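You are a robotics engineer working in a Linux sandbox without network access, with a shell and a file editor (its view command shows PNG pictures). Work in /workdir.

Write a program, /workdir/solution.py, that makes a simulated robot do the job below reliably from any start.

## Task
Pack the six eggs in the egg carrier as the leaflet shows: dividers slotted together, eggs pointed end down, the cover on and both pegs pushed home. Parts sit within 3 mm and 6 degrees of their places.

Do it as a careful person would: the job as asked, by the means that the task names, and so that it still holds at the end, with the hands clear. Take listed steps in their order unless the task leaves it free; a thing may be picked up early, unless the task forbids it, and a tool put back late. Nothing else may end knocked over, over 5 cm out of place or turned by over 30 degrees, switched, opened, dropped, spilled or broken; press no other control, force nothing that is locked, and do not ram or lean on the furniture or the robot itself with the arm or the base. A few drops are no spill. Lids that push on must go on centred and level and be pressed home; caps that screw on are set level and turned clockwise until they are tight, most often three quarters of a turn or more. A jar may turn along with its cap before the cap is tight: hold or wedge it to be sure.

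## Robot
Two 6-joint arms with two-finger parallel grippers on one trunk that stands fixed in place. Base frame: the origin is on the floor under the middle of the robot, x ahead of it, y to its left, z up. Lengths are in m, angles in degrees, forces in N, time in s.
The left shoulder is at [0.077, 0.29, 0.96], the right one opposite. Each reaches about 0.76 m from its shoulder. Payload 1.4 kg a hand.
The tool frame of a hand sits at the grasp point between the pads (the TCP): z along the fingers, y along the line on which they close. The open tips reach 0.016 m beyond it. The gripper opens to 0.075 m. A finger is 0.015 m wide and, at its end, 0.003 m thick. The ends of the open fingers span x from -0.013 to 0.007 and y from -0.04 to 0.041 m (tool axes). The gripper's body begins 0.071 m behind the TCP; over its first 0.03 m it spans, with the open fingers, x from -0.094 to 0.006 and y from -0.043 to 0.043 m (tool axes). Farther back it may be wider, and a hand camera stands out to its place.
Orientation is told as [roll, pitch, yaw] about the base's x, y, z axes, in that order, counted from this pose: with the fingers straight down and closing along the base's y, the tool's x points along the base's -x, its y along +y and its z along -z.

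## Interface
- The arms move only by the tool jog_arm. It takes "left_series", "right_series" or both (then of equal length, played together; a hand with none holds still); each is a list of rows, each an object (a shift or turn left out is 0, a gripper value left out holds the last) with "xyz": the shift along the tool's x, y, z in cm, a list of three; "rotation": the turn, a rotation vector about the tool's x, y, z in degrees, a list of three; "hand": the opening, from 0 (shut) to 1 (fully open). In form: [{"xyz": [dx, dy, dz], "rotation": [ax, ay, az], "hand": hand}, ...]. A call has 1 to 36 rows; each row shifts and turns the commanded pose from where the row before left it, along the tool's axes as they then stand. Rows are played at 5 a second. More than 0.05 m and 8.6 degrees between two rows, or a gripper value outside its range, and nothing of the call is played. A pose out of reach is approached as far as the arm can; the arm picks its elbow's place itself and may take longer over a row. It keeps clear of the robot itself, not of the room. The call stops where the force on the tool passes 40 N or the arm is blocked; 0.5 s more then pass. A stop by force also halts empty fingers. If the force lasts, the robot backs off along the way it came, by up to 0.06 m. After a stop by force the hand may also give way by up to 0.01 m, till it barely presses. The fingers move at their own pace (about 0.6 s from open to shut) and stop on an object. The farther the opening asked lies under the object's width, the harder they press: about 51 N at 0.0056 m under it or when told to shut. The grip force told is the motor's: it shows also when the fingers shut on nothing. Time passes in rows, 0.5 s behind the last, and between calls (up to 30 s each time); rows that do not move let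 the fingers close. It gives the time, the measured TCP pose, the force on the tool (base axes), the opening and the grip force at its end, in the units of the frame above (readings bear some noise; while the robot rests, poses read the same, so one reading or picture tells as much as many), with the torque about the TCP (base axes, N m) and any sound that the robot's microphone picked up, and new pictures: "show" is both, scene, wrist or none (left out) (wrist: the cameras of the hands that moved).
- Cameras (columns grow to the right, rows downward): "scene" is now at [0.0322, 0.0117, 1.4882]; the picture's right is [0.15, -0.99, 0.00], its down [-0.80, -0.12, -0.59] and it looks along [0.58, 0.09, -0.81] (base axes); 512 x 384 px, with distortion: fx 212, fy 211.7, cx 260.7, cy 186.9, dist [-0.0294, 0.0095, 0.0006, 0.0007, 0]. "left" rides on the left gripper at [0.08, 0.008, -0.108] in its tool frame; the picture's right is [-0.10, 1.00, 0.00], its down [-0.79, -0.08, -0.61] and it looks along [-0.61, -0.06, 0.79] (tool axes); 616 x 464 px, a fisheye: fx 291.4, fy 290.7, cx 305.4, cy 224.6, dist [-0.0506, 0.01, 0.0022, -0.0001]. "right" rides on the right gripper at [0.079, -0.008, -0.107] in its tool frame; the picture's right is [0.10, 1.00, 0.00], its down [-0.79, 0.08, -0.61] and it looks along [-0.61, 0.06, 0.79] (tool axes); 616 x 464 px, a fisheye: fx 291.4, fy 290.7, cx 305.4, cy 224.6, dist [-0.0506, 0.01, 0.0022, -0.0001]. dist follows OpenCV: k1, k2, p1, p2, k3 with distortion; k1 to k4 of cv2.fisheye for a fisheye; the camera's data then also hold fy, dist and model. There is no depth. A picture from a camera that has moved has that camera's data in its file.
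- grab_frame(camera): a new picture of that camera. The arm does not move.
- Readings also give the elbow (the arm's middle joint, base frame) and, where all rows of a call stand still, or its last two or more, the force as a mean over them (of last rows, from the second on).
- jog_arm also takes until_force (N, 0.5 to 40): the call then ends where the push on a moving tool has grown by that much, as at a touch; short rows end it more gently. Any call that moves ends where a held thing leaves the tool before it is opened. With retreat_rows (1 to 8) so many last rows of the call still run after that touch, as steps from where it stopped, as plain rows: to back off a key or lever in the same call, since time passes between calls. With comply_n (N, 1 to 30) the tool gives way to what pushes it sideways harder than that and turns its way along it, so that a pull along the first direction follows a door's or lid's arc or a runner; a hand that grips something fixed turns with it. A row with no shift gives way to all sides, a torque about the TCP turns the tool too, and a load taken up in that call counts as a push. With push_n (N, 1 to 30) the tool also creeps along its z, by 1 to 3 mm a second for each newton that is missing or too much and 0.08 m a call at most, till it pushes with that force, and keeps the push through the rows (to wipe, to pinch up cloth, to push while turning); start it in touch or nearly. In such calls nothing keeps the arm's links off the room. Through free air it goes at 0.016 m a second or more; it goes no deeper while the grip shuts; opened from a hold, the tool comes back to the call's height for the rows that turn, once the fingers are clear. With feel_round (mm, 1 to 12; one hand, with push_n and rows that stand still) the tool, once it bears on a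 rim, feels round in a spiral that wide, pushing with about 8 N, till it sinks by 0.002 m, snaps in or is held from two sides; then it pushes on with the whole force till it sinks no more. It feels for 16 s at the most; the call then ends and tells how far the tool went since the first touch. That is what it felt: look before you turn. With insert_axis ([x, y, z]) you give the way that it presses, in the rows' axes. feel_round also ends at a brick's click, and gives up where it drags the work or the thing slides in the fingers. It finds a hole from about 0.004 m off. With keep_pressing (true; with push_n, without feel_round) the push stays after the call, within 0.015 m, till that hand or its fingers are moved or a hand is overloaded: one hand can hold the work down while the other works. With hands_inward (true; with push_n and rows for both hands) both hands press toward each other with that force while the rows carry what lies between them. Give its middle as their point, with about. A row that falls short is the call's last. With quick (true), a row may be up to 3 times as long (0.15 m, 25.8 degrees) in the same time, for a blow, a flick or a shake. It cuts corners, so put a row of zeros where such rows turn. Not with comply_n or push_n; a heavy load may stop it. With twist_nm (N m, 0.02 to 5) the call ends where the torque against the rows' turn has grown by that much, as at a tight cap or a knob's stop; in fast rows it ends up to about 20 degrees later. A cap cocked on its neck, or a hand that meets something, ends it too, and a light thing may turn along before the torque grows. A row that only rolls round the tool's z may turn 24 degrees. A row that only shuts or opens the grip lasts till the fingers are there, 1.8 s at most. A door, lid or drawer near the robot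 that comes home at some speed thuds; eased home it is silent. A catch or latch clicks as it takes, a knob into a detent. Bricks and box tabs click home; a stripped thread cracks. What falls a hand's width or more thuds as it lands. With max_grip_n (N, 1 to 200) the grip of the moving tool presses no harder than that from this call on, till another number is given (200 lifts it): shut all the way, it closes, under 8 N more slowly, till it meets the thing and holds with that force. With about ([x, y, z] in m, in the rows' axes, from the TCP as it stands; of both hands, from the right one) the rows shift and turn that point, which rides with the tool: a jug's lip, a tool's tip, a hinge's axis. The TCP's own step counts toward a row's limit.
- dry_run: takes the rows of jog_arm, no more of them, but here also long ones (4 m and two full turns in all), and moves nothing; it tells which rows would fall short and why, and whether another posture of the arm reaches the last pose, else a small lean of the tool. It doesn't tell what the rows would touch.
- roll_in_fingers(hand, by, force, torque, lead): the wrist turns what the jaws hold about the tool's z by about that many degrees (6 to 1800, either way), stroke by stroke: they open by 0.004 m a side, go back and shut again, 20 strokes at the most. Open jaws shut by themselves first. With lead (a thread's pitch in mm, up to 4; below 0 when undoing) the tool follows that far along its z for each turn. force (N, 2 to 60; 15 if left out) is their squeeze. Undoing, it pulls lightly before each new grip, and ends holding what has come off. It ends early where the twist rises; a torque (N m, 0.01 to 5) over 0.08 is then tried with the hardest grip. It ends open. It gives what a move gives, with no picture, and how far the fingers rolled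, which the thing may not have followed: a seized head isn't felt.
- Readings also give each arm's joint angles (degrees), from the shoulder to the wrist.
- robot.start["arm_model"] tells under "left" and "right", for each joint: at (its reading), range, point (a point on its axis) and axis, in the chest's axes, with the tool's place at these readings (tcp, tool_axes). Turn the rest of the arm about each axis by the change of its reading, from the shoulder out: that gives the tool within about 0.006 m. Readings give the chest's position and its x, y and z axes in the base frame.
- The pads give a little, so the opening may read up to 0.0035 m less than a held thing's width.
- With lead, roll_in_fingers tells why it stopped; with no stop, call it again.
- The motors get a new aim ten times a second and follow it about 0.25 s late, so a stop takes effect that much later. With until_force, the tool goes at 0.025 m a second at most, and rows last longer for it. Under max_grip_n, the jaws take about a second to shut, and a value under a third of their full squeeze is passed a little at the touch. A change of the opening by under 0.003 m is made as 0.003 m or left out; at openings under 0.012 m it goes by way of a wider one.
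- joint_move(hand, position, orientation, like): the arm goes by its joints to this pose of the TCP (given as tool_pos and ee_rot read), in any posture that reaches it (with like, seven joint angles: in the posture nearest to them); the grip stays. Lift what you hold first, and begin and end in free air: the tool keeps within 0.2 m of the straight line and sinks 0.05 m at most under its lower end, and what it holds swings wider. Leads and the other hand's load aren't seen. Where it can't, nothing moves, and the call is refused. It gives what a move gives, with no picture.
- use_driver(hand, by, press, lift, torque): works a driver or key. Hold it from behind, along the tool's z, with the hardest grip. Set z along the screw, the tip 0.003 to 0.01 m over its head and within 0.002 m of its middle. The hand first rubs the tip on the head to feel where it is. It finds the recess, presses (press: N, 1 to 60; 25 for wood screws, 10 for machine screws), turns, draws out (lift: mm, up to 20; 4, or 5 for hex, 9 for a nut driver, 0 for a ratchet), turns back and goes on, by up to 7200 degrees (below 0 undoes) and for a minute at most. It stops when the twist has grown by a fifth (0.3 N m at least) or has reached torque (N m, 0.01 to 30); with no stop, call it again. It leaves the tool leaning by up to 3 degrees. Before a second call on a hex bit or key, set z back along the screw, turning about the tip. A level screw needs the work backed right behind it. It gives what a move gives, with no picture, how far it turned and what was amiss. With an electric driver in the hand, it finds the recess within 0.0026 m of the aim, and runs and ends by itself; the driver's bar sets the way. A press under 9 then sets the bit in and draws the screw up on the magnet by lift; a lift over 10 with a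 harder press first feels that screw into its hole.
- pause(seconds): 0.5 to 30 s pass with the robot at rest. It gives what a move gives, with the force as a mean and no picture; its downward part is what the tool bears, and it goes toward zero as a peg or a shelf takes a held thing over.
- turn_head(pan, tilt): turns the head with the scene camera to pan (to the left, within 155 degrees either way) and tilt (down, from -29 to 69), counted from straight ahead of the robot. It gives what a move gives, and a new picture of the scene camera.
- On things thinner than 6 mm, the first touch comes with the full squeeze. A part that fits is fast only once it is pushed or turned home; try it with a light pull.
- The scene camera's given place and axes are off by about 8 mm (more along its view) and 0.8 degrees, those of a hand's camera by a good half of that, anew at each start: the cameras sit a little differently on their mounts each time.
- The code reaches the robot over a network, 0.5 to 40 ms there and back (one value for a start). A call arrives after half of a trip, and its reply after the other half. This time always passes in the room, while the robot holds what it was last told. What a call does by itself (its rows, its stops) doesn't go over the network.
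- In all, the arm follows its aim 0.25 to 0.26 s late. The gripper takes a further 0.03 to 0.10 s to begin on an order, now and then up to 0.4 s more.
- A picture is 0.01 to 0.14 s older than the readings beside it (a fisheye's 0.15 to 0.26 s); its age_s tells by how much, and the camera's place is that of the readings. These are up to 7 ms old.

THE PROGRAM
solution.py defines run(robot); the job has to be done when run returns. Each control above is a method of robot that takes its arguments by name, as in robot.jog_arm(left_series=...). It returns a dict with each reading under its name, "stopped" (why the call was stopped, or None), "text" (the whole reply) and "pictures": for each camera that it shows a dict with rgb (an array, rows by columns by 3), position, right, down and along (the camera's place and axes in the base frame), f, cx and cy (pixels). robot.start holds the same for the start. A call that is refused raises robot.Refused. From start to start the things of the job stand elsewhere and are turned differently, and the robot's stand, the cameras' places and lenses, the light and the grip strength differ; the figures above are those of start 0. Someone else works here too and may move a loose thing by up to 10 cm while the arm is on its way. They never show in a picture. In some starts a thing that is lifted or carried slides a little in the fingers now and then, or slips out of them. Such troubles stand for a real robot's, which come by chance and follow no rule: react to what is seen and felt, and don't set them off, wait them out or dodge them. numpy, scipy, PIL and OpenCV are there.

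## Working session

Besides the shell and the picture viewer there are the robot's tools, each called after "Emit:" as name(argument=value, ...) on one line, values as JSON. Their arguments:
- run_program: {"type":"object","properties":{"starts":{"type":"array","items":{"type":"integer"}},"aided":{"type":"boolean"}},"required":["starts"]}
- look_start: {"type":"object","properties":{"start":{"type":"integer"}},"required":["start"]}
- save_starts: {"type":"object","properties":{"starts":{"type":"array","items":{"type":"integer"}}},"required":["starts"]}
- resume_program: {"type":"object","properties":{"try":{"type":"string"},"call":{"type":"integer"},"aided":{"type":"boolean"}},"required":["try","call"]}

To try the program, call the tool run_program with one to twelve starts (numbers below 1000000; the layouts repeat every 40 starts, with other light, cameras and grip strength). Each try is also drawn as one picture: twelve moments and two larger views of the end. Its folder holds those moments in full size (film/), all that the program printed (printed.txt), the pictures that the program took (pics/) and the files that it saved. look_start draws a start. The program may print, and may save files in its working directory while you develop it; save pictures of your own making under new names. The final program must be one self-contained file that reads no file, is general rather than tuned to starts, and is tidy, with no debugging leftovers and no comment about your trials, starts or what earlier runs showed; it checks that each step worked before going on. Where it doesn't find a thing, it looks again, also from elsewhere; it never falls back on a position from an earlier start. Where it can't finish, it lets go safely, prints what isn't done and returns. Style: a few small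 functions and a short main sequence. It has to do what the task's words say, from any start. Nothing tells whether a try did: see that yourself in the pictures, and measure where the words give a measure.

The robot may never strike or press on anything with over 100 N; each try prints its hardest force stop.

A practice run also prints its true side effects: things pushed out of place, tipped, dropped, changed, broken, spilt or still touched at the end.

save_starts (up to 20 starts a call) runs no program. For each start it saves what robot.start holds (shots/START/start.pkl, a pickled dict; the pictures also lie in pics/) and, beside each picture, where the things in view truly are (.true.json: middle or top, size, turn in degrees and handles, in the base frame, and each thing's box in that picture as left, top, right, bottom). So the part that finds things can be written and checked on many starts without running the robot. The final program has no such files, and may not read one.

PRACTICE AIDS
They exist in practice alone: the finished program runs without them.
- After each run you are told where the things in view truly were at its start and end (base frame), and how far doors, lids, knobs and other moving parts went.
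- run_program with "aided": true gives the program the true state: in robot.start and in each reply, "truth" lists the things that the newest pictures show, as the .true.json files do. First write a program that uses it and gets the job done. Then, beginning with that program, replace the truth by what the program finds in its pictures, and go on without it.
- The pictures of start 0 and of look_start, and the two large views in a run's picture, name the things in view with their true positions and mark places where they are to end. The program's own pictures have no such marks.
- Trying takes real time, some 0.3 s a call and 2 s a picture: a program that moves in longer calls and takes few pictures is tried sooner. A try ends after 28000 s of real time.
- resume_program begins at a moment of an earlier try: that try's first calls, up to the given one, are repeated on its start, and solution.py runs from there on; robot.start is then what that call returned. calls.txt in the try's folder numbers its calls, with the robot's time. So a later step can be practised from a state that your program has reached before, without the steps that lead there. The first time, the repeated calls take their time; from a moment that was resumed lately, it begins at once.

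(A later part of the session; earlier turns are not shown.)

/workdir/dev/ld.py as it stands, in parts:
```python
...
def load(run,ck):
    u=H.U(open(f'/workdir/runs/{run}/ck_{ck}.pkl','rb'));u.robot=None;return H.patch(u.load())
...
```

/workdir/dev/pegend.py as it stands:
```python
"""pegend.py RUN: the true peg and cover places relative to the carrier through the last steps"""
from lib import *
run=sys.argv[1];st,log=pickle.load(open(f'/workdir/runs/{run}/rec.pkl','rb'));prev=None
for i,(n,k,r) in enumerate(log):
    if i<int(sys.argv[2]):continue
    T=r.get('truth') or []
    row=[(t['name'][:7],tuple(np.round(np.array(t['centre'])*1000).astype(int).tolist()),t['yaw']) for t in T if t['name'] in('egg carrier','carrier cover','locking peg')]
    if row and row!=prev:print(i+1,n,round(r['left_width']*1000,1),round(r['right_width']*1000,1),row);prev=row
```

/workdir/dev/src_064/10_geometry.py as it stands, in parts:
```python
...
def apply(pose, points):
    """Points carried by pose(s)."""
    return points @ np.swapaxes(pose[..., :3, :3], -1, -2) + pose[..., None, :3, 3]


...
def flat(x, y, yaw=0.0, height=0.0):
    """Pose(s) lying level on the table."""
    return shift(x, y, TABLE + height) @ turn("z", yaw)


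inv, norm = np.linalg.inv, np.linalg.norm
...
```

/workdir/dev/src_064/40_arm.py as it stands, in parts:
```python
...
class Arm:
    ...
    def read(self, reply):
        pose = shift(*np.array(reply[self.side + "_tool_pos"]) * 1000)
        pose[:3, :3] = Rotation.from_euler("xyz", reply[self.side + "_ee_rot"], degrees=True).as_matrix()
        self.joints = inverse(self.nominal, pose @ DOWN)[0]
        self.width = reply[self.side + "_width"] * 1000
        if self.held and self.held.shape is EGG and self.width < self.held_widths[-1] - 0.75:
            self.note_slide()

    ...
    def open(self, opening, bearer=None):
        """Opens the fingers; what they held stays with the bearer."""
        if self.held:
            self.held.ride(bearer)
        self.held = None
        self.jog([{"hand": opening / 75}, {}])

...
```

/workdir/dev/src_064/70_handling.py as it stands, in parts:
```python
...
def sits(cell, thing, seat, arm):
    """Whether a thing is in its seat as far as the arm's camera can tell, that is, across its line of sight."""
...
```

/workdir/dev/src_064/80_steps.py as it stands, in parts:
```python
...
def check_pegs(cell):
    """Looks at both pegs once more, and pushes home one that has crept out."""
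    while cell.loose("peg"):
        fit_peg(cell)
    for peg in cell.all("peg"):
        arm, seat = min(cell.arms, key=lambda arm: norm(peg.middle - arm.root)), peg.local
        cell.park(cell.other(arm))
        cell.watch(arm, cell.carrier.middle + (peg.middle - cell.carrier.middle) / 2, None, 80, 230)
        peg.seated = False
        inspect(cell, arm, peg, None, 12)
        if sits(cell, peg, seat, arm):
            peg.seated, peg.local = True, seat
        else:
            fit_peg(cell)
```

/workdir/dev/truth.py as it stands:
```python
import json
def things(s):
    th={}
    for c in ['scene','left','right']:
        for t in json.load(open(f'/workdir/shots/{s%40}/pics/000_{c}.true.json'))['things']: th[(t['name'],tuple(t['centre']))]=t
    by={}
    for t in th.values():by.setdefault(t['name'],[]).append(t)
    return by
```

```bash
cd /workdir/dev; sed -i "s/round(r\['left_width'\]\*1000,1),round(r\['right_width'\]\*1000,1)/round(r.get('left_width',0)*1000,1),round(r.get('right_width',0)*1000,1)/" pegend.py; python3 pegend.py 066_start225 1240 | cut -c1-230 | tail -60
```

```text
1241 jog_arm 34.8 75.0 [('egg car', (339, 0, 791), -89.0), ('carrier', (339, 0, 812), 92.0), ('locking', (341, -111, 828), -90.0), ('locking', (488, -409, 750), -18.0)]
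1262 jog_arm 34.8 27.0 [('egg car', (340, -3, 791), -89.0), ('carrier', (340, -3, 812), 91.0), ('locking', (340, -99, 828), -89.0), ('locking', (488, -409, 750), -18.0)]
1316 jog_arm 34.8 17.2 [('egg car', (340, -3, 791), -89.0), ('carrier', (340, -3, 812), 91.0), ('locking', (340, -99, 828), -89.0), ('locking', (489, -409, 750), -18.0)]
1317 jog_arm 34.8 17.2 [('egg car', (340, -3, 791), -89.0), ('carrier', (340, -3, 812), 91.0), ('locking', (340, -99, 828), -89.0), ('locking', (488, -409, 753), -18.0)]
1318 jog_arm 34.8 17.2 [('egg car', (340, -3, 791), -89.0), ('carrier', (340, -3, 812), 91.0), ('locking', (340, -99, 828), -89.0), ('locking', (487, -409, 758), -18.0)]
1319 jog_arm 34.8 17.2 [('egg car', (340, -3, 791), -89.0), ('carrier', (340, -3, 812), 91.0), ('locking', (340, -99, 828), -89.0), ('locking', (490, -408, 768), -18.0)]
1320 jog_arm 34.8 17.2 [('egg car', (340, -3, 791), -89.0), ('carrier', (340, -3, 812), 91.0), ('locking', (340, -99, 828), -89.0), ('locking', (489, -406, 772), -18.0)]
1321 jog_arm 34.8 17.2 [('egg car', (340, -3, 791), -89.0), ('carrier', (340, -3, 812), 91.0), ('locking', (340, -99, 828), -89.0), ('locking', (339, 128, 873), 91.0)]
1322 jog_arm 34.8 17.2 [('egg car', (340, -3, 791), -89.0), ('carrier', (340, -3, 812), 91.0), ('locking', (340, -99, 828), -89.0), ('locking', (338, 127, 848), 91.0)]
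1325 jog_arm 34.8 17.2 [('egg car', (340, -3, 791), -89.0), ('carrier', (340, -3, 812), 91.0), ('locking', (340, -99, 828), -89.0), ('locking', (338, 127, 842), 91.0)]
1326 jog_arm 34.8 17.2 [('egg car', (340, -3, 791), -89.0), ('carrier', (340, -3, 812), 91.0), ('locking', (340, -99, 828), -89.0), ('locking', (339, 129, 842), 91.0)]
1327 jog_arm 34.8 17.2 [('egg car', (340, -3, 791), -89.0), ('carrier', (340, -3, 812), 91.0), ('locking', (340, -99, 828), -89.0), ('locking', (337, 130, 839), 91.0)]
1328 jog_arm 34.8 17.2 [('egg car', (340, -3, 791), -89.0), ('carrier', (340, -3, 812), 91.0), ('locking', (340, -99, 828), -89.0), ('locking', (337, 132, 845), 91.0)]
1329 jog_arm 34.8 17.2 [('egg car', (340, -3, 791), -89.0), ('carrier', (340, -3, 812), 91.0), ('locking', (340, -99, 828), -89.0), ('locking', (336, 131, 839), 91.0)]
1330 jog_arm 34.8 17.2 [('egg car', (340, -3, 791), -89.0), ('carrier', (340, -3, 812), 91.0), ('locking', (340, -99, 828), -89.0), ('locking', (335, 131, 839), 91.0)]
1331 jog_arm 34.8 17.2 [('egg car', (340, -3, 791), -89.0), ('carrier', (340, -3, 812), 91.0), ('locking', (340, -99, 828), -89.0), ('locking', (335, 131, 840), 91.0)]
1332 jog_arm 34.8 17.2 [('egg car', (340, -3, 791), -89.0), ('carrier', (340, -3, 812), 91.0), ('locking', (340, -99, 828), -89.0), ('locking', (335, 132, 842), 91.0)]
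1333 jog_arm 34.8 17.2 [('egg car', (340, -3, 791), -89.0), ('carrier', (340, -3, 812), 91.0), ('locking', (340, -99, 828), -89.0), ('locking', (336, 133, 842), 91.0)]
1334 pause 34.8 17.2 [('egg car', (340, -3, 791), -89.0), ('carrier', (340, -3, 812), 91.0), ('locking', (340, -99, 828), -89.0), ('locking', (335, 133, 842), 91.0)]
1336 jog_arm 34.8 17.2 [('egg car', (340, -3, 791), -89.0), ('carrier', (340, -3, 812), 91.0), ('locking', (340, -99, 828), -89.0), ('locking', (335, 132, 838), 91.0)]
1337 jog_arm 34.8 17.2 [('egg car', (340, -3, 791), -89.0), ('carrier', (340, -3, 812), 91.0), ('locking', (340, -99, 828), -89.0), ('locking', (335, 132, 833), 91.0)]
1338 jog_arm 34.8 17.2 [('egg car', (340, -3, 791), -89.0), ('carrier', (340, -3, 812), 91.0), ('locking', (340, -99, 828), -89.0), ('locking', (334, 130, 830), 91.0)]
1339 jog_arm 34.8 17.2 [('egg car', (340, -3, 791), -89.0), ('carrier', (340, -3, 812), 91.0), ('locking', (340, -99, 828), -89.0), ('locking', (333, 131, 829), 91.0)]
1340 jog_arm 34.8 17.2 [('egg car', (340, -3, 791), -89.0), ('carrier', (340, -3, 812), 91.0), ('locking', (340, -99, 828), -89.0), ('locking', (333, 130, 828), 91.0)]
1341 jog_arm 34.8 17.2 [('egg car', (340, -3, 791), -89.0), ('carrier', (340, -3, 812), 91.0), ('locking', (340, -99, 828), -89.0), ('locking', (334, 132, 833), 91.0)]
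1342 jog_arm 34.8 17.2 [('egg car', (340, -3, 791), -89.0), ('carrier', (340, -3, 812), 91.0), ('locking', (340, -99, 828), -89.0), ('locking', (334, 131, 831), 91.0)]
1345 jog_arm 34.8 17.2 [('egg car', (340, -3, 791), -89.0), ('carrier', (340, -3, 812), 91.0), ('locking', (340, -99, 828), -89.0), ('locking', (333, 130, 829), 91.0)]
1348 jog_arm 34.8 17.2 [('egg car', (340, -3, 791), -89.0), ('carrier', (340, -3, 812), 91.0), ('locking', (340, -99, 828), -89.0), ('locking', (333, 130, 828), 91.0)]
1349 jog_arm 34.8 17.2 [('egg car', (340, -3, 791), -89.0), ('carrier', (340, -3, 812), 91.0), ('locking', (340, -99, 828), -89.0), ('locking', (334, 125, 828), 91.0)]
1351 jog_arm 34.8 17.2 [('egg car', (340, -3, 791), -89.0), ('carrier', (340, -3, 812), 91.0), ('locking', (340, -99, 828), -89.0), ('locking', (334, 125, 829), 91.0)]
1352 jog_arm 34.8 17.2 [('egg car', (340, -3, 791), -89.0), ('carrier', (340, -3, 812), 91.0), ('locking', (340, -99, 828), -89.0), ('locking', (334, 124, 830), 91.0)]
1353 jog_arm 34.8 17.2 [('egg car', (340, -3, 791), -89.0), ('carrier', (340, -3, 812), 91.0), ('locking', (340, -99, 828), -89.0), ('locking', (334, 124, 831), 91.0)]
1356 jog_arm 34.8 17.2 [('egg car', (340, -3, 791), -89.0), ('carrier', (340, -3, 812), 91.0), ('locking', (340, -100, 828), -89.0), ('locking', (334, 124, 831), 91.0)]
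1357 jog_arm 34.8 17.2 [('egg car', (340, -3, 791), -89.0), ('carrier', (340, -3, 812), 91.0), ('locking', (340, -100, 828), -89.0), ('locking', (337, 120, 829), 91.0)]
1360 jog_arm 34.8 17.2 [('egg car', (340, -3, 791), -89.0), ('carrier', (340, -3, 812), 91.0), ('locking', (340, -100, 828), -89.0), ('locking', (338, 117, 828), 91.0)]
1361 jog_arm 34.8 17.2 [('egg car', (340, -3, 791), -89.0), ('carrier', (340, -3, 812), 91.0), ('locking', (340, -100, 828), -89.0), ('locking', (338, 114, 828), 91.0)]
1362 jog_arm 34.8 17.2 [('egg car', (340, -3, 791), -89.0), ('carrier', (340, -4, 812), 91.0), ('locking', (340, -100, 828), -89.0), ('locking', (338, 113, 828), 91.0)]
1363 jog_arm 34.8 17.2 [('egg car', (340, -3, 791), -89.0), ('carrier', (340, -5, 812), 91.0), ('locking', (340, -101, 828), -89.0), ('locking', (338, 111, 828), 91.0)]
1365 jog_arm 34.8 17.2 [('egg car', (340, -4, 791), -89.0), ('carrier', (340, -5, 812), 91.0), ('locking', (340, -101, 828), -89.0), ('locking', (338, 111, 828), 91.0)]
1372 jog_arm 34.8 17.2 [('egg car', (340, -4, 791), -89.0), ('carrier', (340, -5, 812), 91.0), ('locking', (340, -101, 828), -89.0), ('locking', (337, 112, 829), 91.0)]
1373 jog_arm 34.8 25.2 [('egg car', (340, -4, 791), -89.0), ('carrier', (340, -5, 812), 91.0), ('locking', (340, -101, 828), -89.0), ('locking', (338, 112, 828), 94.0)]
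1403 jog_arm 27.2 25.2 [('egg car', (340, -2, 791), -89.0), ('carrier', (340, -3, 812), 91.0), ('locking', (340, -100, 828), -89.0), ('locking', (338, 94, 828), 91.0)]
```

```bash
cd /workdir/dev; cat > pegstat.py <<'E'
"""pegstat.py RUN..: the pegs' true end places along and across the carrier, and what the last check measured"""
from lib import *
import re
for run in sys.argv[1:]:
    d=f'/workdir/runs/{run}/'
    if not os.path.exists(d+'rec.pkl'):continue
    st,log=pickle.load(open(d+'rec.pkl','rb'));last={};span=None
    for i,(n,k,r) in enumerate(log):
        T=r.get('truth') or [];C=[t for t in T if t['name']=='egg carrier'];P=[t for t in T if t['name']=='locking peg'];V=[t for t in T if t['name']=='carrier cover']
        if C and len(P)==2 and V:
            c=flat(*np.array(C[0]['centre'][:2])*1000,C[0]['yaw'])
            last=sorted(apply(inv(c),np.array([t['centre']])*1000)[0][:2].round(1).tolist() for t in P),apply(inv(c),np.array([V[0]['centre']])*1000)[0][:2].round(1).tolist()
    txt=open(d+'log.txt').read().split('##### checking the pegs')
    seen=re.findall(r'=> peg \[(\S+) (\S+)',txt[1]) if len(txt)>1 else ''
    print(run,last,seen)
E
python3 pegstat.py $(cd ../runs; ls -d 060_* 061_* 062_* 063_* 065_* 066_*)
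```

```text
060_start115 ([[-96.0, 0.3], [96.0, 0.7]], [1.0, 1.0]) [('95.9', '1.1'), ('-95.8', '1.3')]
060_start116 ([[-96.0, 1.0], [96.0, 1.0]], [0.0, 0.0]) [('-96.4', '0.6'), ('95.9', '0.7')]
060_start117 ([[38.2, -345.2], [90.9, -154.2]], [-76.9, 325.8]) 
060_start118 ([[-96.0, -1.0], [96.0, 0.0]], [1.0, 1.0]) [('96.0', '-0.2'), ('-96.8', '-0.1')]
060_start119 ([[-96.0, 0.7], [96.0, -0.7]], [2.0, 1.0]) [('95.7', '-2.2'), ('-96.7', '-2.0')]
060_start120 ([[-96.0, 0.0], [96.0, 1.0]], [0.0, 0.0]) [('-95.9', '1.1'), ('95.9', '-0.4')]
060_start121 ([[-96.0, -1.0], [96.0, 0.0]], [0.0, -1.0]) [('-95.5', '0.4'), ('95.7', '-1.7')]
060_start122 ([[-96.0, 0.7], [96.0, 0.3]], [1.0, 1.0]) [('97.6', '0.2'), ('-95.9', '-0.3')]
060_start123 ([[-96.0, 0.7], [96.0, -1.7]], [-0.0, -1.0]) [('-95.9', '1.7'), ('96.1', '-0.0')]
060_start124 ([[-96.0, -1.3], [96.0, 0.3]], [0.0, 1.0]) [('96.8', '0.1'), ('-95.8', '1.0')]
060_start125 ([[-96.0, -1.3], [96.0, 0.3]], [-1.0, -1.0]) [('-96.1', '0.5'), ('95.9', '0.3')]
060_start126 ([[-96.0, 0.3], [98.0, -0.3]], [2.0, 0.0]) [('96.2', '-1.0'), ('-97.1', '-0.3')]
061_start127 ([[-96.0, 0.0], [96.0, 1.0]], [1.0, 0.0]) [('95.7', '0.2'), ('-95.6', '-0.0')]
061_start128 ([[-96.0, -0.7], [96.0, -0.3]], [-2.0, 1.0]) [('-95.9', '0.7'), ('95.7', '-0.6')]
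061_start129 ([[-96.0, 0.3], [96.0, 0.7]], [0.0, -0.0]) [('-95.8', '-1.9'), ('95.8', '-1.9')]
061_start130 ([[-96.0, 1.7], [96.0, -0.7]], [1.0, -0.0]) [('96.0', '1.8'), ('-95.9', '2.0')]
061_start131 ([[-366.0, -390.0], [-286.0, -206.0]], [302.0, -71.0]) 
061_start132 ([[-96.0, 0.0], [96.0, 0.0]], [-1.0, -1.0]) [('-96.9', '-0.3'), ('95.7', '-1.8')]
061_start133 ([[-96.0, 1.0], [96.0, 1.0]], [0.0, 1.0]) [('-97.1', '0.1'), ('95.9', '-2.4')]
061_start134 ([[-96.0, 0.0], [96.0, -1.0]], [-1.0, -1.0]) [('95.5', '-2.3'), ('-94.3', '1.0')]
061_start135 ([[-96.0, -0.3], [96.0, -0.7]], [-1.0, -1.0]) [('-95.7', '1.5'), ('96.0', '1.0')]
061_start137 ([[-96.0, 0.3], [97.0, 0.7]], [-1.0, -0.0]) [('-96.1', '-0.1'), ('95.7', '-0.3')]
061_start138 ([[-96.0, 0.0], [96.0, 0.0]], [0.0, 1.0]) [('-94.5', '0.7'), ('96.0', '-1.4')]
061_start157 ([[-96.0, 1.7], [96.0, -0.7]], [0.0, 1.0]) [('95.8', '-0.3'), ('-95.9', '2.0')]
062_start160 ([[-96.0, 1.3], [96.0, 1.7]], [-0.0, 1.0]) [('-95.9', '0.5'), ('96.0', '0.2')]
062_start164 ([[-96.0, -0.3], [96.0, -1.7]], [-1.0, -1.0]) [('96.3', '0.7'), ('-95.2', '3.5'), ('-95.9', '1.1')]
062_start165 ([[-96.0, 1.7], [96.0, -0.7]], [1.0, 1.0]) [('-95.8', '1.9'), ('96.0', '0.4')]
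062_start166 ([[-96.0, 0.0], [96.0, 0.0]], [0.0, 1.0]) [('96.0', '-1.3'), ('-95.9', '0.2')]
062_start171 ([[-96.0, -1.0], [96.0, 1.0]], [0.0, 0.0]) [('-96.1', '-1.4'), ('95.9', '-0.3')]
062_start173 ([[-98.0, 1.0], [96.0, 0.0]], [-1.0, 0.0]) [('95.9', '0.1'), ('-99.0', '-0.3')]
062_start180 ([[-96.0, 0.3], [96.0, -1.3]], [-1.0, -1.0]) [('-95.8', '0.0'), ('95.9', '-1.3')]
062_start181 ([[-96.0, 0.0], [96.0, -1.0]], [-1.0, -1.0]) [('95.9', '-1.4'), ('-96.2', '-2.4')]
062_start184 ([[-96.0, -0.3], [96.0, -1.7]], [-1.0, -1.0]) [('96.0', '0.2'), ('-95.7', '1.3')]
062_start189 ([[-96.0, -1.3], [96.0, 0.3]], [0.0, 0.0]) [('-95.9', '0.6'), ('95.8', '1.1')]
062_start196 ([[-96.0, 1.0], [96.0, 0.0]], [-0.0, 1.0]) [('-96.1', '-0.9'), ('96.0', '-1.0')]
062_start197 ([[-96.0, -0.3], [96.0, -1.7]], [-1.0, 0.0]) [('-96.2', '-0.4'), ('96.2', '0.3')]
063_start139 ([[-205.2, -105.6], [1.6, -90.0]], [330.8, 72.8]) 
063_start142 ([[-96.0, 0.0], [96.0, 0.0]], [-1.0, -1.0]) [('95.8', '-1.7'), ('-94.4', '0.2')]
063_start143 ([[-97.0, -0.3], [96.0, -0.7]], [0.0, 0.0]) [('95.8', '0.1'), ('-95.7', '2.0')]
063_start145 ([[-96.0, 0.7], [96.0, 1.3]], [-1.0, 0.0]) [('-95.7', '1.2'), ('96.0', '0.7')]
063_start146 ([[-96.0, -0.3], [98.0, 0.3]], [1.0, -0.0]) [('97.9', '0.4'), ('-95.8', '0.1')]
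063_start147 ([[-96.0, 0.7], [96.0, 0.3]], [-1.0, 0.0]) [('96.2', '0.6'), ('-95.7', '0.6')]
063_start148 ([[-96.0, 1.0], [96.0, 0.0]], [0.0, -1.0]) [('-95.7', '1.4'), ('96.0', '0.0')]
063_start150 ([[-96.0, 1.0], [96.0, 0.0]], [1.0, 0.0]) [('-96.0', '-0.4'), ('95.7', '-1.2')]
063_start151 ([[-96.0, 0.7], [96.0, 0.3]], [1.0, -0.0]) [('97.0', '0.3'), ('-95.6', '1.2')]
063_start152 ([[-96.0, 0.0], [98.0, -1.0]], [1.0, -1.0]) [('-98.8', '0.3'), ('96.1', '-2.4')]
063_start153 ([[-96.0, -1.0], [97.0, 1.0]], [1.0, 0.0]) [('-96.0', '1.1'), ('96.2', '1.4')]
063_start154 ([[-96.0, 0.0], [98.0, -1.0]], [2.0, 0.0]) [('96.0', '-1.5'), ('-96.9', '-1.3')]
065_start141 ([[-96.0, 1.3], [97.0, 0.7]], [0.0, -1.0]) [('95.9', '-1.9'), ('-96.9', '-0.7')]
065_start144 ([[-96.0, 0.0], [96.0, 0.0]], [0.0, 0.0]) [('-96.2', '2.0'), ('96.3', '-0.4')]
065_start169 ([[-96.0, 0.3], [96.0, 1.7]], [1.0, -1.0]) [('-96.2', '0.5'), ('95.9', '0.3')]
065_start170 ([[-96.0, -0.3], [96.0, -0.7]], [-1.0, -1.0]) [('95.8', '-0.0'), ('-95.9', '3.8'), ('-95.8', '2.3')]
065_start172 ([[-96.0, 0.7], [96.0, -0.7]], [-1.0, 0.0]) [('-97.3', '-0.8'), ('95.4', '-2.9')]
065_start174 ([[-96.0, 0.7], [96.0, 1.3]], [1.0, -0.0]) [('94.7', '-0.7'), ('-95.6', '0.2')]
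065_start175 ([[-96.0, -0.3], [96.0, -1.7]], [-2.0, 0.0]) [('-95.7', '1.7'), ('96.0', '0.2')]
065_start176 ([[-97.0, 1.7], [96.0, -0.7]], [0.0, 0.0]) [('95.8', '-0.7'), ('-96.1', '-0.2')]
065_start177 ([[-96.0, -0.4], [96.1, -1.6]], [-1.0, -0.0]) [('-96.0', '-0.2'), ('95.8', '0.1')]
065_start178 ([[-96.0, 0.0], [96.0, 0.0]], [0.0, 0.0]) [('95.6', '-2.4'), ('-96.9', '-0.7')]
065_start182 ([[-96.0, -1.0], [96.0, -1.0]], [0.0, -2.0]) [('-95.7', '-0.4'), ('95.7', '-1.6')]
065_start183 ([[-97.0, 0.3], [96.0, -0.3]], [-1.0, -0.0]) [('97.1', '0.4'), ('-96.1', '-0.3')]
066_start200 ([[-96.0, 0.3], [96.0, 0.7]], [2.0, -1.0]) [('-95.9', '0.1'), ('95.6', '1.1')]
066_start204 ([[-96.0, 1.7], [96.0, -1.7]], [-1.0, -1.0]) [('97.2', '0.3'), ('-95.9', '1.3')]
066_start205 ([[-96.0, 0.7], [96.0, -0.7]], [0.0, 0.0]) [('-95.9', '0.9'), ('96.0', '0.3')]
066_start206 ([[-96.0, -0.7], [96.0, -1.3]], [0.0, -1.0]) [('95.7', '-0.4'), ('-95.8', '-0.3')]
066_start211 ([[-96.0, -1.0], [96.0, -1.0]], [0.0, 0.0]) [('-96.6', '-1.7'), ('95.9', '-1.6')]
066_start213 ([[-96.0, -1.0], [96.0, 1.0]], [1.0, 1.0]) [('-97.8', '-2.1'), ('95.6', '-2.8')]
066_start225 ([[-96.0, -0.3], [98.0, -1.7]], [1.0, -0.0]) [('-95.9', '1.4'), ('97.2', '-1.2')]
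066_start226 ([[-96.0, 1.7], [96.0, -0.7]], [-1.0, 1.0]) [('95.6', '-0.5'), ('-95.7', '1.8')]
066_start227 ([[-96.0, 0.3], [96.0, -0.3]], [1.0, 1.0]) [('96.1', '-0.5'), ('-95.8', '1.9')]
066_start228 ([[-96.0, 0.7], [97.0, 0.3]], [-1.0, 0.0]) [('-95.8', '1.3'), ('95.9', '1.4')]
066_start230 ([[-96.0, 0.0], [96.0, 0.0]], [0.0, 0.0]) [('-95.8', '-0.7'), ('95.9', '-1.0')]
066_start231 ([[-96.0, 0.4], [96.0, -0.4]], [2.0, 0.9]) [('-95.6', '2.7'), ('97.6', '1.7')]
```

```bash
cd /workdir; awk '$1>=1300 && $1<=1560' runs/066_start227/log.txt | cut -c1-200 | grep -v " slide " | head -120
```

```text
1303  APPROVE egg
1305      see r carrier 0.90 moved [0.3 -1.5 1.2 0.2 0.2 -0.0]
1305      see r egg 0.78 moved [0.6 -0.3 -1.6 -0.1 -0.0 -0.0]
1305    => egg [63.0 -30.1 6.2] ypr [-22.5 -0.4 0.3] F [0.5 0.3 -1.5]
1305  CHECKPOINT 11
1305  ##### standing the eggs upright
1307    travel r [318.0 25.0 888.3] q [58. 40. 73. 70. -2. 58.]
1309    see r carrier 0.80 moved [-2.2 -0.0 1.3 0.1 0.2 0.4]
1310    travel r [260.0 -320.0 990.0] q [ -7. -14. 114.  71.   4.   3.]
1311    travel l [306.2 -21.8 884.9] q [-60.  40.  75.  68.   5. -62.]
1313    see l carrier 0.88 moved [0.6 -1.5 1.4 -0.1 -0.2 -0.2]
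1313    FALLEN 0.85 [310.8 64.2 778.7] tilt 66 to 46 true [0.311, 0.062, 0.775] 73 -101.0
1313  LEANING [np.float64(66.2)]
1314  travel l [295.4 47.6 859.4] q [-50.  23. 105.  45.  -6. -45.]
1317  travel l [284.1 54.2 883.9] q [-52.   8. 120.  33.  18.  39.]
1319  FALLEN 0.79 [311.9 63.6 777.7] tilt 69 to 50 true [0.311, 0.062, 0.775] 73 -101.0
1319  TURN_EGG 69
1319    APPROACH egg
1320      travel l [260.0 420.0 990.0] q [ 29.  -9. 110.  70.  -4. -28.]
1321      travel r [303.8 55.4 839.7] q [ 54.  39.  83.  48.   2. -14.]
1323      see r egg 0.76 moved [-1.3 3.8 -0.3 0.1 0.5 0.3]
1333      see r egg 0.68 moved [1.4 -0.3 -0.4 0.0 0.0 -0.1]
1341      see r egg 0.63 moved [0.2 0.3 -0.3 -0.0 0.0 -0.0]
1343    shut r 41.6
1346    PUT_BACK
1386      carry r 40 calls err [0.7 -0.3 -0.6 -0.1 -0.5 0.1] lo [-1.5 -1.6 -3.3] hi [1.9 2.3 5.1]
1414    travel r [307.0 -169.8 884.7] q [ 27.  -1. 128.  37.  -3. -26.]
1417    travel r [318.2 -171.4 859.6] q [ 24.   4. 128.  33.  14.  29.]
1419    FALLEN 0.79 [324.5 -168.4 776.3] tilt 31 to 95 true [0.323, -0.171, 0.776] 34 -83.0
1419  APPROACH egg
1420    travel r [260.0 -320.0 990.0] q [ -7. -14. 114.  71.   5.   3.]
1421    travel l [301.7 -135.0 896.5] q [-60.  39.  73.  42.  -6. -15.]
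1423    see l egg 0.96 moved [-4.0 -4.6 5.3 -0.6 -0.1 -0.3]
1424    travel l [324.2 -148.2 835.2] q [-56.  39.  93.  16. -26. -69.]
1426    see l egg 0.59 moved [-9.7 -29.5 -17.4 1.2 -0.9 -0.2]
1426  FAILED in approach : the egg is not where it was
1426  RECOVER
1433    REFIND egg
1434      travel l [260.0 420.0 990.0] q [ 29.  -8. 109.  70.  -5. -29.]
1435      travel r [267.0 -184.2 975.4] q [ 24.  -8. 112.  68.  -3. -44.]
1438      travel r [278.3 -237.3 975.4] q [ 16. -10. 113.  68.  10.  33.]
1440      FALLEN 0.85 [322.6 -170.5 774.5] tilt 34 to 77 true [0.323, -0.171, 0.776] 34 -83.0
1441      travel r [292.0 -158.6 909.8] q [ 31.  -4. 124.  47.  -8. -44.]
1444      travel r [317.4 -167.0 859.5] q [ 25.   4. 128.  33.  14.  29.]
1446      FALLEN 0.88 [324.3 -168.1 776.2] tilt 32 to 94 true [0.323, -0.171, 0.776] 34 -83.0
1446  APPROACH egg
1447    travel r [260.0 -320.0 990.0] q [ -8. -14. 114.  71.   5.   3.]
1448    travel l [301.5 -134.7 896.4] q [-60.  39.  73.  43.  -7. -15.]
1450    see l egg 0.95 moved [-3.4 -3.6 5.5 1.1 -0.7 0.4]
1451    travel l [323.7 -147.8 835.9] q [-56.  39.  94.  15. -25. -68.]
1453    see l egg 0.61 moved [-15.0 -43.4 -24.6 0.2 -0.4 0.5]
1453  FAILED in approach : the egg is not where it was
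1453  RECOVER
1460    REFIND egg
1461      travel l [260.0 420.0 990.0] q [ 29.  -9. 109.  70.  -5. -29.]
1462      travel r [262.4 -195.5 968.4] q [ 23. -10. 115.  67.  -3. -44.]
1465      travel r [271.5 -249.0 968.4] q [ 14. -12. 117.  67.  10.  33.]
1467      FALLEN 0.91 [321.7 -170.5 776.7] tilt 33 to 80 true [0.323, -0.171, 0.776] 34 -83.0
1468      travel r [305.3 -165.7 886.8] q [ 27.  -2. 127.  38.  -3. -26.]
1471      travel r [316.6 -167.1 861.6] q [ 25.   4. 128.  34.  14.  29.]
1473      FALLEN 0.87 [324.5 -168.2 776.1] tilt 31 to 95 true [0.323, -0.171, 0.776] 34 -83.0
1473  APPROACH egg
1474    travel r [260.0 -320.0 990.0] q [ -7. -15. 115.  70.   5.   3.]
1475    travel l [301.7 -134.7 896.3] q [-60.  39.  73.  43.  -7. -15.]
1477    see l egg 0.87 moved [-3.7 -4.8 5.2 -0.5 0.3 0.4]
1478    travel l [323.7 -147.6 834.5] q [-56.  39.  95.  12. -25. -60.]
1480    see l egg 0.67 moved [-4.1 -19.8 -10.0 0.7 -0.5 -1.2]
1480  FAILED in approach : the egg is not where it was
1480  RECOVER
1487    REFIND egg
1488      travel l [260.0 420.0 990.0] q [ 29.  -9. 109.  70.  -5. -29.]
1489      travel r [272.9 -175.5 982.3] q [ 26.  -6. 109.  70.  -3. -44.]
1492      travel r [285.5 -228.2 982.3] q [ 18.  -8. 110.  70.   9.  33.]
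1494      FALLEN 0.85 [321.7 -170.4 776.9] tilt 33 to 79 true [0.323, -0.171, 0.776] 34 -83.0
1495      travel r [305.3 -165.5 887.0] q [ 27.  -2. 127.  38.  -3. -26.]
1498      travel r [316.5 -166.9 861.9] q [ 25.   4. 128.  34.  14.  29.]
1500      FALLEN 0.89 [324.1 -168.2 776.0] tilt 31 to 95 true [0.323, -0.171, 0.776] 34 -83.0
1500  APPROACH egg
1501    travel r [260.0 -320.0 990.0] q [ -7. -14. 114.  71.   5.   3.]
1502    travel l [301.3 -134.7 896.2] q [-60.  39.  73.  43.  -6. -15.]
1504    see l egg 0.96 moved [-3.3 -4.4 6.1 -0.6 -1.2 -0.4]
1505    travel l [322.7 -147.2 835.2] q [-56.  38.  96.  12. -24. -61.]
1507    see l egg 0.73 moved [-1.0 -12.4 -6.2 0.1 -0.7 -0.7]
1516    see l egg 0.54 moved [-3.1 1.3 2.6 0.0 -0.0 0.0]
1528    see l egg 0.64 moved [-0.3 0.2 -0.3 -0.0 -0.0 -0.0]
1537    see l egg 0.67 moved [-0.4 -0.0 -0.1 -0.0 0.0 -0.0]
1546    see l egg 0.68 moved [-0.0 -0.2 -0.0 -0.0 -0.0 -0.0]
1548  shut l 41.8
1551  PUT
```

```bash
cd /workdir; sed -n 1,135p src/70_handling.py; sed -n 108,162p src/80_steps.py; grep -n "def examine_egg" -A28 src/*.py; grep -n "def refind" -A40 src/*.py
```

```text
# ---------------------------------------------------------------- picking and putting

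PAD = np.array([-2.0, 0.0, 8.0])
CARRIER_DOUBT, COVER_PLAY = np.array([(2, 2, 2, 0.5, 0.5, 1), (1, 1, 0.05, 0.02, 0.02, 0.4)])


def grips(point, orientations):
    """Tool poses that put the middle of the pads on a point."""
    return shift(*point) @ orientations @ shift(*-PAD)


def shallow(thing, eye):
    """Whether a small thing is seen so flatly that its place on the ground cannot be told."""
    return thing.shape.radius < 30 and (eye - thing.middle)[2] < 0.47 * norm(eye - thing.middle)


def see(cell, view, thing, reach, least=0.5):
    """Updates a thing's pose from a view. What a hand holds can only slide and turn between the pads.

    A large thing is sought at several heights, since a board's lower edges are easily taken for its upper ones.
    """
    start, middle, small = thing.pose, thing.middle, thing.shape.radius < 30
    if isinstance(thing.bearer, Arm):
        plane = thing.bearer.pose @ shift(*PAD) @ turn("x", 90.0)
        score = locate(view, thing, reach, 0 if small else 1.5 * reach, cell.things, (0.4, 0.4), plane)
        if thing.shape is PEG and score < 0.7:
            twin = thing.copy()
            turned = locate(view, twin, reach, 25, cell.things, (0.4, 0.4), plane)
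            score, thing.pose = (turned, twin.pose) if turned > score + 0.1 else (score, thing.pose)
    elif shallow(thing, view.eye):
        score = locate(view, thing, reach, 0, cell.things, frame=shift(*middle - view.eye) @ view.pose)
    elif thing.shape is EGG:
        score = locate(view, thing, reach, 0, cell.things, (max(reach / 4, 1.5), 0.4), shift(*middle))
    else:
        slack, radius = (max(reach / 4 * small, 1.5), 0.4), thing.shape.radius
        rises = (0, -2.5, 2.5, -5, 5) if radius > 100 and reach > 6 else (0,)
        score = locate(view, thing, reach, 30 * reach / radius, cell.things, slack, rises=rises)
    if score < least:
        thing.pose = start
        raise Lost(thing)
    if small:
        doubt_distance(cell, view, thing, middle, score)


def doubt_distance(cell, view, thing, before, score):
    """One picture tells a small thing's distance badly, so a large change of that is kept only if it fits better."""
    found, moved, ray = thing.pose, thing.middle - before, (thing.middle - view.eye) / norm(thing.middle - view.eye)
    most = 0.7 + 2 * norm(np.cross(moved, ray))
    thing.pose = shift(*ray * (np.clip(moved @ ray, -most, most) - moved @ ray)) @ found
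    if view.agreement(thing, cell.things) < score - 0.15:
        thing.pose = found


def hidden(blocker, thing, pose, eye):
    """How much of a thing at a pose lies behind the blocker."""
    sights = apply(pose @ shift(*thing.shape.middle), corners((-10, -10, -10), (10, 10, 20), (2, 2, 2)))
    return blocker.hides(sights, eye).mean()


def picking_cost(cell, arm, thing, grasps, opening):
    """What each grasp costs. The hand should not reach far past the thing, where the leaflet leans."""
    tools = thing.pose @ grasps
    x, _, z = np.moveaxis(apply(tools, np.concatenate(fingers(opening) + HOUSINGS)[::3]), -1, 0)
    beyond = (x - 0.45 * (z - TABLE)).max(-1) - max(thing.middle[0] + 30, cell.tray.middle[0] + 150)
    blockers, eyes = [cell.deck] + [cell.carrier] * (thing.shape is EGG), (tools @ arm.mount)[:, :3, 3]
    unseen = np.max([[hidden(blocker, thing, thing.pose, eye) for eye in eyes] for blocker in blockers], 0)
    return cell.cost(arm, tools, opening, [thing.original], 40) + np.maximum(beyond, 0) / 3 + 40 * unseen


def choose(cell, arm, thing, grasps, seats, openings, penalty=0.0):
    """The cheapest grasp and seat in the carrier for a thing, after their cost. Both are relative poses.

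    The penalty may depend on the seat (rows) and the grasp (columns).
    """
    if arm.held:
        grasps, costs = inv(thing.local)[None], np.zeros((len(seats), 1))
    else:
        costs = np.zeros((len(seats), 1)) + picking_cost(cell, arm, thing, grasps, openings[0]) + penalty
    able = costs < costs.min() + 25
    tools = cell.carrier.pose @ seats[:, None] @ grasps
    costs[able] += cell.cost(arm, tools[able], openings[1], [thing.original], 50)
    for i, j in zip(*np.nonzero(able & (costs < costs[able].min() + 5))):
        costs[i, j] += 5 * hidden(cell.carrier, thing, cell.carrier.pose @ seats[i], (tools[i, j] @ arm.mount)[:3, 3])
    seat, grasp = np.unravel_index(np.where(able, costs, np.inf).argmin(), costs.shape)
    return costs[seat, grasp], arm, grasps[grasp], seats[seat]


def cheapest(plans, thing):
    cost, *plan = min(plans, key=lambda plan: plan[0])
    if cost >= 1000:
        raise Failed(f"the {thing.name} or its place is out of reach")
    return plan


def approach(cell, arm, thing, grasp, opening):
    """Brings the open fingers round a thing, guided by the hand's camera.

    What seems to have moved far may have fallen over or be mistaken from so near, and counts as lost.
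    """
    landmark = thing.bearer if thing.name == "divider" and thing.bearer else thing
    expected = landmark.middle
    cell.park(cell.other(arm))
    if shallow(thing, (thing.pose @ grasp @ arm.mount)[:3, 3]):
        cell.watch(arm, thing.middle, None, 55, 210)
        see(cell, *cell.look(arm), thing, 22)
    cell.travel(arm, raised(thing.pose @ grasp, 50.0), opening)
    see(cell, *cell.look(arm), landmark, 22, {"egg": 0.4, "cover": 0.68}.get(landmark.name, 0.55))
    if norm(landmark.middle - expected) > 17 + 2 * cell.setbacks:
        raise Lost(landmark)
    if arm.strain(thing.pose @ grasp) > 30:
        raise Failed(f"the {thing.name} is farther off than it seemed")
    for lift in (22.0, 0.0, 0.0, 0.0):
        arm.slide(raised(thing.pose @ grasp, lift), within=0.6 + lift / 20)
        see(cell, *cell.look(arm), landmark, 6, 0.35)
        miss = norm((inv(thing.pose @ grasp) @ arm.pose)[:3, 3] * (0.5, 1, 0.5))
        if miss < 0.9:
            break
    if miss > 3:
        raise Failed(f"the fingers do not get round the {thing.name}")


def grab(arm, thing, grasp, widths, force):
    """Closes the fingers on a thing that is between them; they have to end up between the two widths apart."""
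    opening = arm.width
    arm.relax()
    arm.shut(force)
    if not widths[0] < arm.width < widths[1]:
        withdraw(arm, max(opening, 16))
        raise Lost(thing)
    thing.origin = thing.bearer, thing.local
    arm.hold(thing, widths[0])
    thing.local = shift(y=-apply(thing.local @ grasp, PAD[None])[0, 1]) @ thing.local
    thing.local = squared(thing.local) if thing.shape is not EGG else thing.local
    approve(cell, arm, divider, seat, cell.right)


def egg_opening(cell, egg):
    return 51 if egg.bearer is cell.carrier else 60


def egg_grasps(cell, arm, egg, pitch):
    """An egg that leans in the carrier is taken by its top, with the fingers level and above the dividers."""
    if egg.bearer is cell.carrier:
        yaw, high = options(bearing(arm, egg.middle) + np.arange(-105, 106, 7.5), (14, 17))
        grasps = inv(egg.pose) @ grips(egg.middle, aimed(yaw, pitch)) @ shift(-1.5, 0, -high)
        return grasps, 2 * (high - 14) + 150 * grasps[:, 2, 1] ** 2
    yaw = bearing(arm, egg.middle) - heading(egg.pose) + np.arange(-90, 91, 7.5)
    return grips((0, 0, 31), aimed(yaw, pitch)) @ shift(-1.5, 0, -3.0), 0


def plan_egg(cell, arm, egg, cup):
    plans, seats, opening = [], cup @ turn("z", np.arange(0, 360, 7.5)), egg_opening(cell, egg)
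    for pitch in (0, 12, 22, 30, 37, 43)[egg.bearer is not cell.carrier:]:
        grasps, penalty = egg_grasps(cell, arm, egg, pitch)
        costs = picking_cost(cell, arm, egg, grasps, opening) + penalty
        plans.append(choose(cell, arm, egg, grasps[[costs.argmin()]], seats, (opening, 49), pitch / 15))
    return min(plans, key=lambda plan: plan[0])


def take_egg(cell, arm, egg, grasp):
    take(cell, arm, egg, grasp, (38, 51), 24, egg_opening(cell, egg))
    arm.slide(shift(z=18.0) @ arm.pose, step=7, tries=0)


def plan_turning(cell, arm, egg):
    """A grasp round a fallen egg's waist, and the tool's pose over an empty cup of the tray that rights it most."""
    waist, pitches, back = egg.pose @ shift(z=26.0), range(-30, 51, 10), shift(z=-6.0 if egg.bearer else 0.0)
    tools = grips(waist[:3, 3], aimed(*options(bearing(arm, egg.middle) + np.arange(-100, 101, 10), pitches)))
    grasps = inv(egg.pose) @ tools @ back
    costs = picking_cost(cell, arm, egg, grasps, egg_opening(cell, egg)) + 150 * grasps[:, 2, 1] ** 2
    cups = apply(cell.tray.pose, TRAY_CUPS + (0, 0, 26))
    cups = cups[cell.distance(cups, [egg, cell.tray]) > 25]
    yaws = np.arange(-60, 61, 30)
    ends = np.concatenate([grips(cup, aimed(*options(bearing(arm, cup) + yaws, pitches))) for cup in cups]) @ back
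    costs = costs + cell.cost(arm, ends, 60, [egg], 40)[:, None] + tilt(ends[:, None] @ inv(grasps)) / 2
    end, grasp = np.unravel_index(costs.argmin(), costs.shape)
    return costs.min(), arm, grasps[grasp], ends[end] @ inv(grasps[grasp])


def turn_egg(cell, egg):
    """Takes a fallen egg back to the tray, and stands it there as upright as one move can."""
    arm, grasp, place = cheapest([plan_turning(cell, arm, egg) for arm in cell.arms], egg)
    take_egg(cell, arm, egg, grasp)
    egg.origin = None, place
    put_back(cell, arm)
    examine_egg(cell, egg)


src/60_survey.py:161:def examine_egg(cell, egg):
src/60_survey.py-162-    """Sees from near how an egg has come to rest, and whether that is in the carrier."""
src/60_survey.py-163-    egg.ride(None)
src/60_survey.py-164-    if confirm_fallen(look_round(cell, egg.middle, 60, 190), egg, cell.things, 14, (3.0, 0.1)) < 0.5:
src/60_survey.py-165-        raise Lost(egg)
src/60_survey.py-166-    if (np.abs((inv(cell.carrier.pose) @ shift(*egg.middle))[:2, 3]) < (102, 69)).all():
src/60_survey.py-167-        egg.ride(cell.carrier)
src/60_survey.py-168-
src/60_survey.py-169-
src/60_survey.py-170-def is_gone(cell, views, thing):
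src/60_survey.py-171-    """Whether the views show a thing's place clearly, and the thing is not there."""
src/60_survey.py-172-    views = [view for view in views if norm(thing.middle - view.eye) < 480 and view.shows(thing, cell.things) > 0.75]
src/60_survey.py-173-    return bool(views) and all(locate(view, thing.copy(), 12, 8, cell.things, (3, 0.8)) < 0.5 for view in views)
src/60_survey.py-174-
src/60_survey.py-175-
src/60_survey.py-176-def refind(cell, lost):
src/60_survey.py-177-    """Seeks a thing that is not where it was, and all else that turns out to be gone: first nearby, then all over."""
src/60_survey.py-178-    views = look_round(cell, lost.middle)
src/60_survey.py-179-    if lost.bearer and not is_gone(cell, views, lost):
src/60_survey.py-180-        return
src/60_survey.py-181-    missing = [lost] + [thing for thing in cell.things[1:] if thing is not lost and thing.bearer is None
src/60_survey.py-182-                        and is_gone(cell, views, thing)]
src/60_survey.py-183-    for turned in (0, 30, None):
src/60_survey.py-184-        for thing in sorted(missing, key=lambda thing: -thing.shape.radius):
src/60_survey.py-185-            others = [other for other in cell.things if other not in missing and other.bearer not in missing]
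src/60_survey.py-186-            judge = confirm_fallen if thing.shape is EGG else confirm
src/60_survey.py-187-            for found in discover(views, thing.name, thing.shape, 1, others, judge=judge):
src/60_survey.py-188-                flipped = thing.shape.symmetry == 180 and found.pose[:3, 0] @ thing.pose[:3, 0] < 0
src/60_survey.py-189-                thing.bearer, thing.local = None, found.pose @ turn("z", 180.0 * flipped)
src/60_survey.py:176:def refind(cell, lost):
src/60_survey.py-177-    """Seeks a thing that is not where it was, and all else that turns out to be gone: first nearby, then all over."""
src/60_survey.py-178-    views = look_round(cell, lost.middle)
src/60_survey.py-179-    if lost.bearer and not is_gone(cell, views, lost):
src/60_survey.py-180-        return
src/60_survey.py-181-    missing = [lost] + [thing for thing in cell.things[1:] if thing is not lost and thing.bearer is None
src/60_survey.py-182-                        and is_gone(cell, views, thing)]
src/60_survey.py-183-    for turned in (0, 30, None):
src/60_survey.py-184-        for thing in sorted(missing, key=lambda thing: -thing.shape.radius):
src/60_survey.py-185-            others = [other for other in cell.things if other not in missing and other.bearer not in missing]
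src/60_survey.py-186-            judge = confirm_fallen if thing.shape is EGG else confirm
src/60_survey.py-187-            for found in discover(views, thing.name, thing.shape, 1, others, judge=judge):
src/60_survey.py-188-                flipped = thing.shape.symmetry == 180 and found.pose[:3, 0] @ thing.pose[:3, 0] < 0
src/60_survey.py-189-                thing.bearer, thing.local = None, found.pose @ turn("z", 180.0 * flipped)
src/60_survey.py-190-                missing.remove(thing)
src/60_survey.py-191-                if thing.shape is EGG:
src/60_survey.py-192-                    examine_egg(cell, thing)
src/60_survey.py-193-        if lost not in missing:
src/60_survey.py-194-            return
src/60_survey.py-195-        if turned is None:
src/60_survey.py-196-            raise Failed(f"the {lost.name} cannot be found")
src/60_survey.py-197-        views += [view for arm in cell.arms for view in scan(cell, arm, turned)]
```

```bash
cd /workdir; cat dev/sub.py; head -20 dev/lib.py; python3 - <<'E'
p='/workdir/src/80_steps.py';s=open(p).read()
a='''    """Looks at both pegs once more, and pushes home one that has crept out."""'''
b='''    """Looks at both pegs once more, and pushes home one that has crept out, as it does when the cover shifts."""'''
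assert s.count(a)==1;s=s.replace(a,b)
a='''        if sits(cell, peg, seat, arm):
            peg.seated, peg.local = True, seat
'''
b='''        crept = -(inv(cell.carrier.pose @ seat) @ peg.pose)[0, 3]
        if crept < 0.7 and sits(cell, peg, seat, arm):
            peg.seated, peg.local = True, seat
'''
assert s.count(a)==1;s=s.replace(a,b);open(p,'w').write(s)
E
diff -r src dev/src_064; grep -n "PEG_SEATS *=" src/*.py; awk 'length>120' src/*.py | wc -l; dev/mk.sh 066_start225 15
```

```text
def sub(f,a,b):
    f='/workdir/'+f;s=open(f).read();assert s.count(a)==1,(f,a,s.count(a));open(f,'w').write(s.replace(a,b))
def cut(f,a,b,new):
    f='/workdir/'+f;s=open(f).read();i=s.index(a);j=s.index(b,i+1) if b else len(s);open(f,'w').write(s[:i]+new+s[j:])
import glob,pickle,time,json,sys,os
from PIL import Image
exec(''.join(open(f).read() for f in sorted(glob.glob('/workdir/src/*.py'))),globals())
np.set_printoptions(precision=2,suppress=True,linewidth=200)
class Fake:
    def __init__(s,start):s.start=start
def draw(view,things,others=(),sc=1.5,crop=(0,0,616,350),text=''):
    im=cv2.resize(view.rgb,None,fx=sc,fy=sc,interpolation=cv2.INTER_CUBIC)
    im=255*np.clip(im/(view.arm.white.mean()*1.45 if view.arm.white is not None else 255),0,1)**.8
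    im*=cv2.resize(view.free,(im.shape[1],im.shape[0]),interpolation=0)[...,None]*.25+.75;im=im.astype(np.uint8);allp=[]
    for t in things:
        P,D=view.outline(t,others)
        if len(P)==0:continue
        uv=view.project(P);o=view.find_edges(uv,view.normals(P,D),2);allp.append(uv)
        for (u,v),e in zip(uv,o):cv2.circle(im,(int((u+.5)*sc*4-2),int((v+.5)*sc*4-2)),4,(0,255,0) if abs(e)<1.1 else (0,120,255),-1,cv2.LINE_AA,2)
    if crop is None:
        c=allp[0].mean(0);crop=(c[0]-75,c[1]-55,c[0]+75,c[1]+55)
    im=np.ascontiguousarray(im[max(0,int(crop[1]*sc)):int(crop[3]*sc),max(0,int(crop[0]*sc)):int(crop[2]*sc)][::-1,::-1])
    cv2.putText(im,text,(3,14),0,.45,(255,255,0));return im
def sheet(ims,cols,out='/workdir/pics/m.png'):
diff -r src/80_steps.py dev/src_064/80_steps.py
368c368
<     """Looks at both pegs once more, and pushes home one that has crept out, as it does when the cover shifts."""
---
>     """Looks at both pegs once more, and pushes home one that has crept out."""
377,378c377
<         crept = -(inv(cell.carrier.pose @ seat) @ peg.pose)[0, 3]
<         if crept < 0.7 and sits(cell, peg, seat, arm):
---
>         if sits(cell, peg, seat, arm):
src/20_shapes.py:166:PEG_SEATS = [shift(96, 0, 78) @ turn("z", 180.0), shift(-96, 0, 78)]
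0
resume call 1414
```

Emit:
resume_program(try="066_start225", call=1414, aided=true)

```text
start 225: the program ran to its end; ended at 1471 s after 49 calls; force stops 0; side effects: none; picture: runs/067_start225/film.png
truly, at the start (base frame, m): egg carrier middle [0.396, 0.04, 0.791], turned 5.0 degrees; long divider middle [0.46, 0.34, 0.76], turned -90.0 degrees; short divider middle [0.51, 0.34, 0.76], turned -90.0 degrees; short divider middle [0.56, 0.34, 0.76], turned -90.0 degrees; brown egg middle [0.297, -0.175, 0.774], turned -90.0 degrees; brown egg middle [0.427, -0.164, 0.768], turned 164.0 degrees; brown egg middle [0.297, -0.25, 0.774], turned -90.0 degrees; brown egg middle [0.372, -0.25, 0.774], turned -90.0 degrees; brown egg middle [0.297, -0.325, 0.774], turned -90.0 degrees; brown egg middle [0.372, -0.325, 0.774], turned -90.0 degrees; carrier cover middle [0.327, 0.312, 0.768], turned -102.0 degrees; locking peg middle [0.488, -0.225, 0.75], turned -7.0 degrees; locking peg middle [0.488, -0.409, 0.75], turned -18.0 degrees
truly, at the end (base frame, m): egg carrier middle [0.34, -0.005, 0.791], turned -89.0 degrees; carrier cover middle [0.34, -0.007, 0.812], turned 92.0 degrees; locking peg middle [0.341, -0.101, 0.828], turned -89.0 degrees; locking peg middle [0.338, 0.091, 0.828], turned 91.0 degrees
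cpu 4
```

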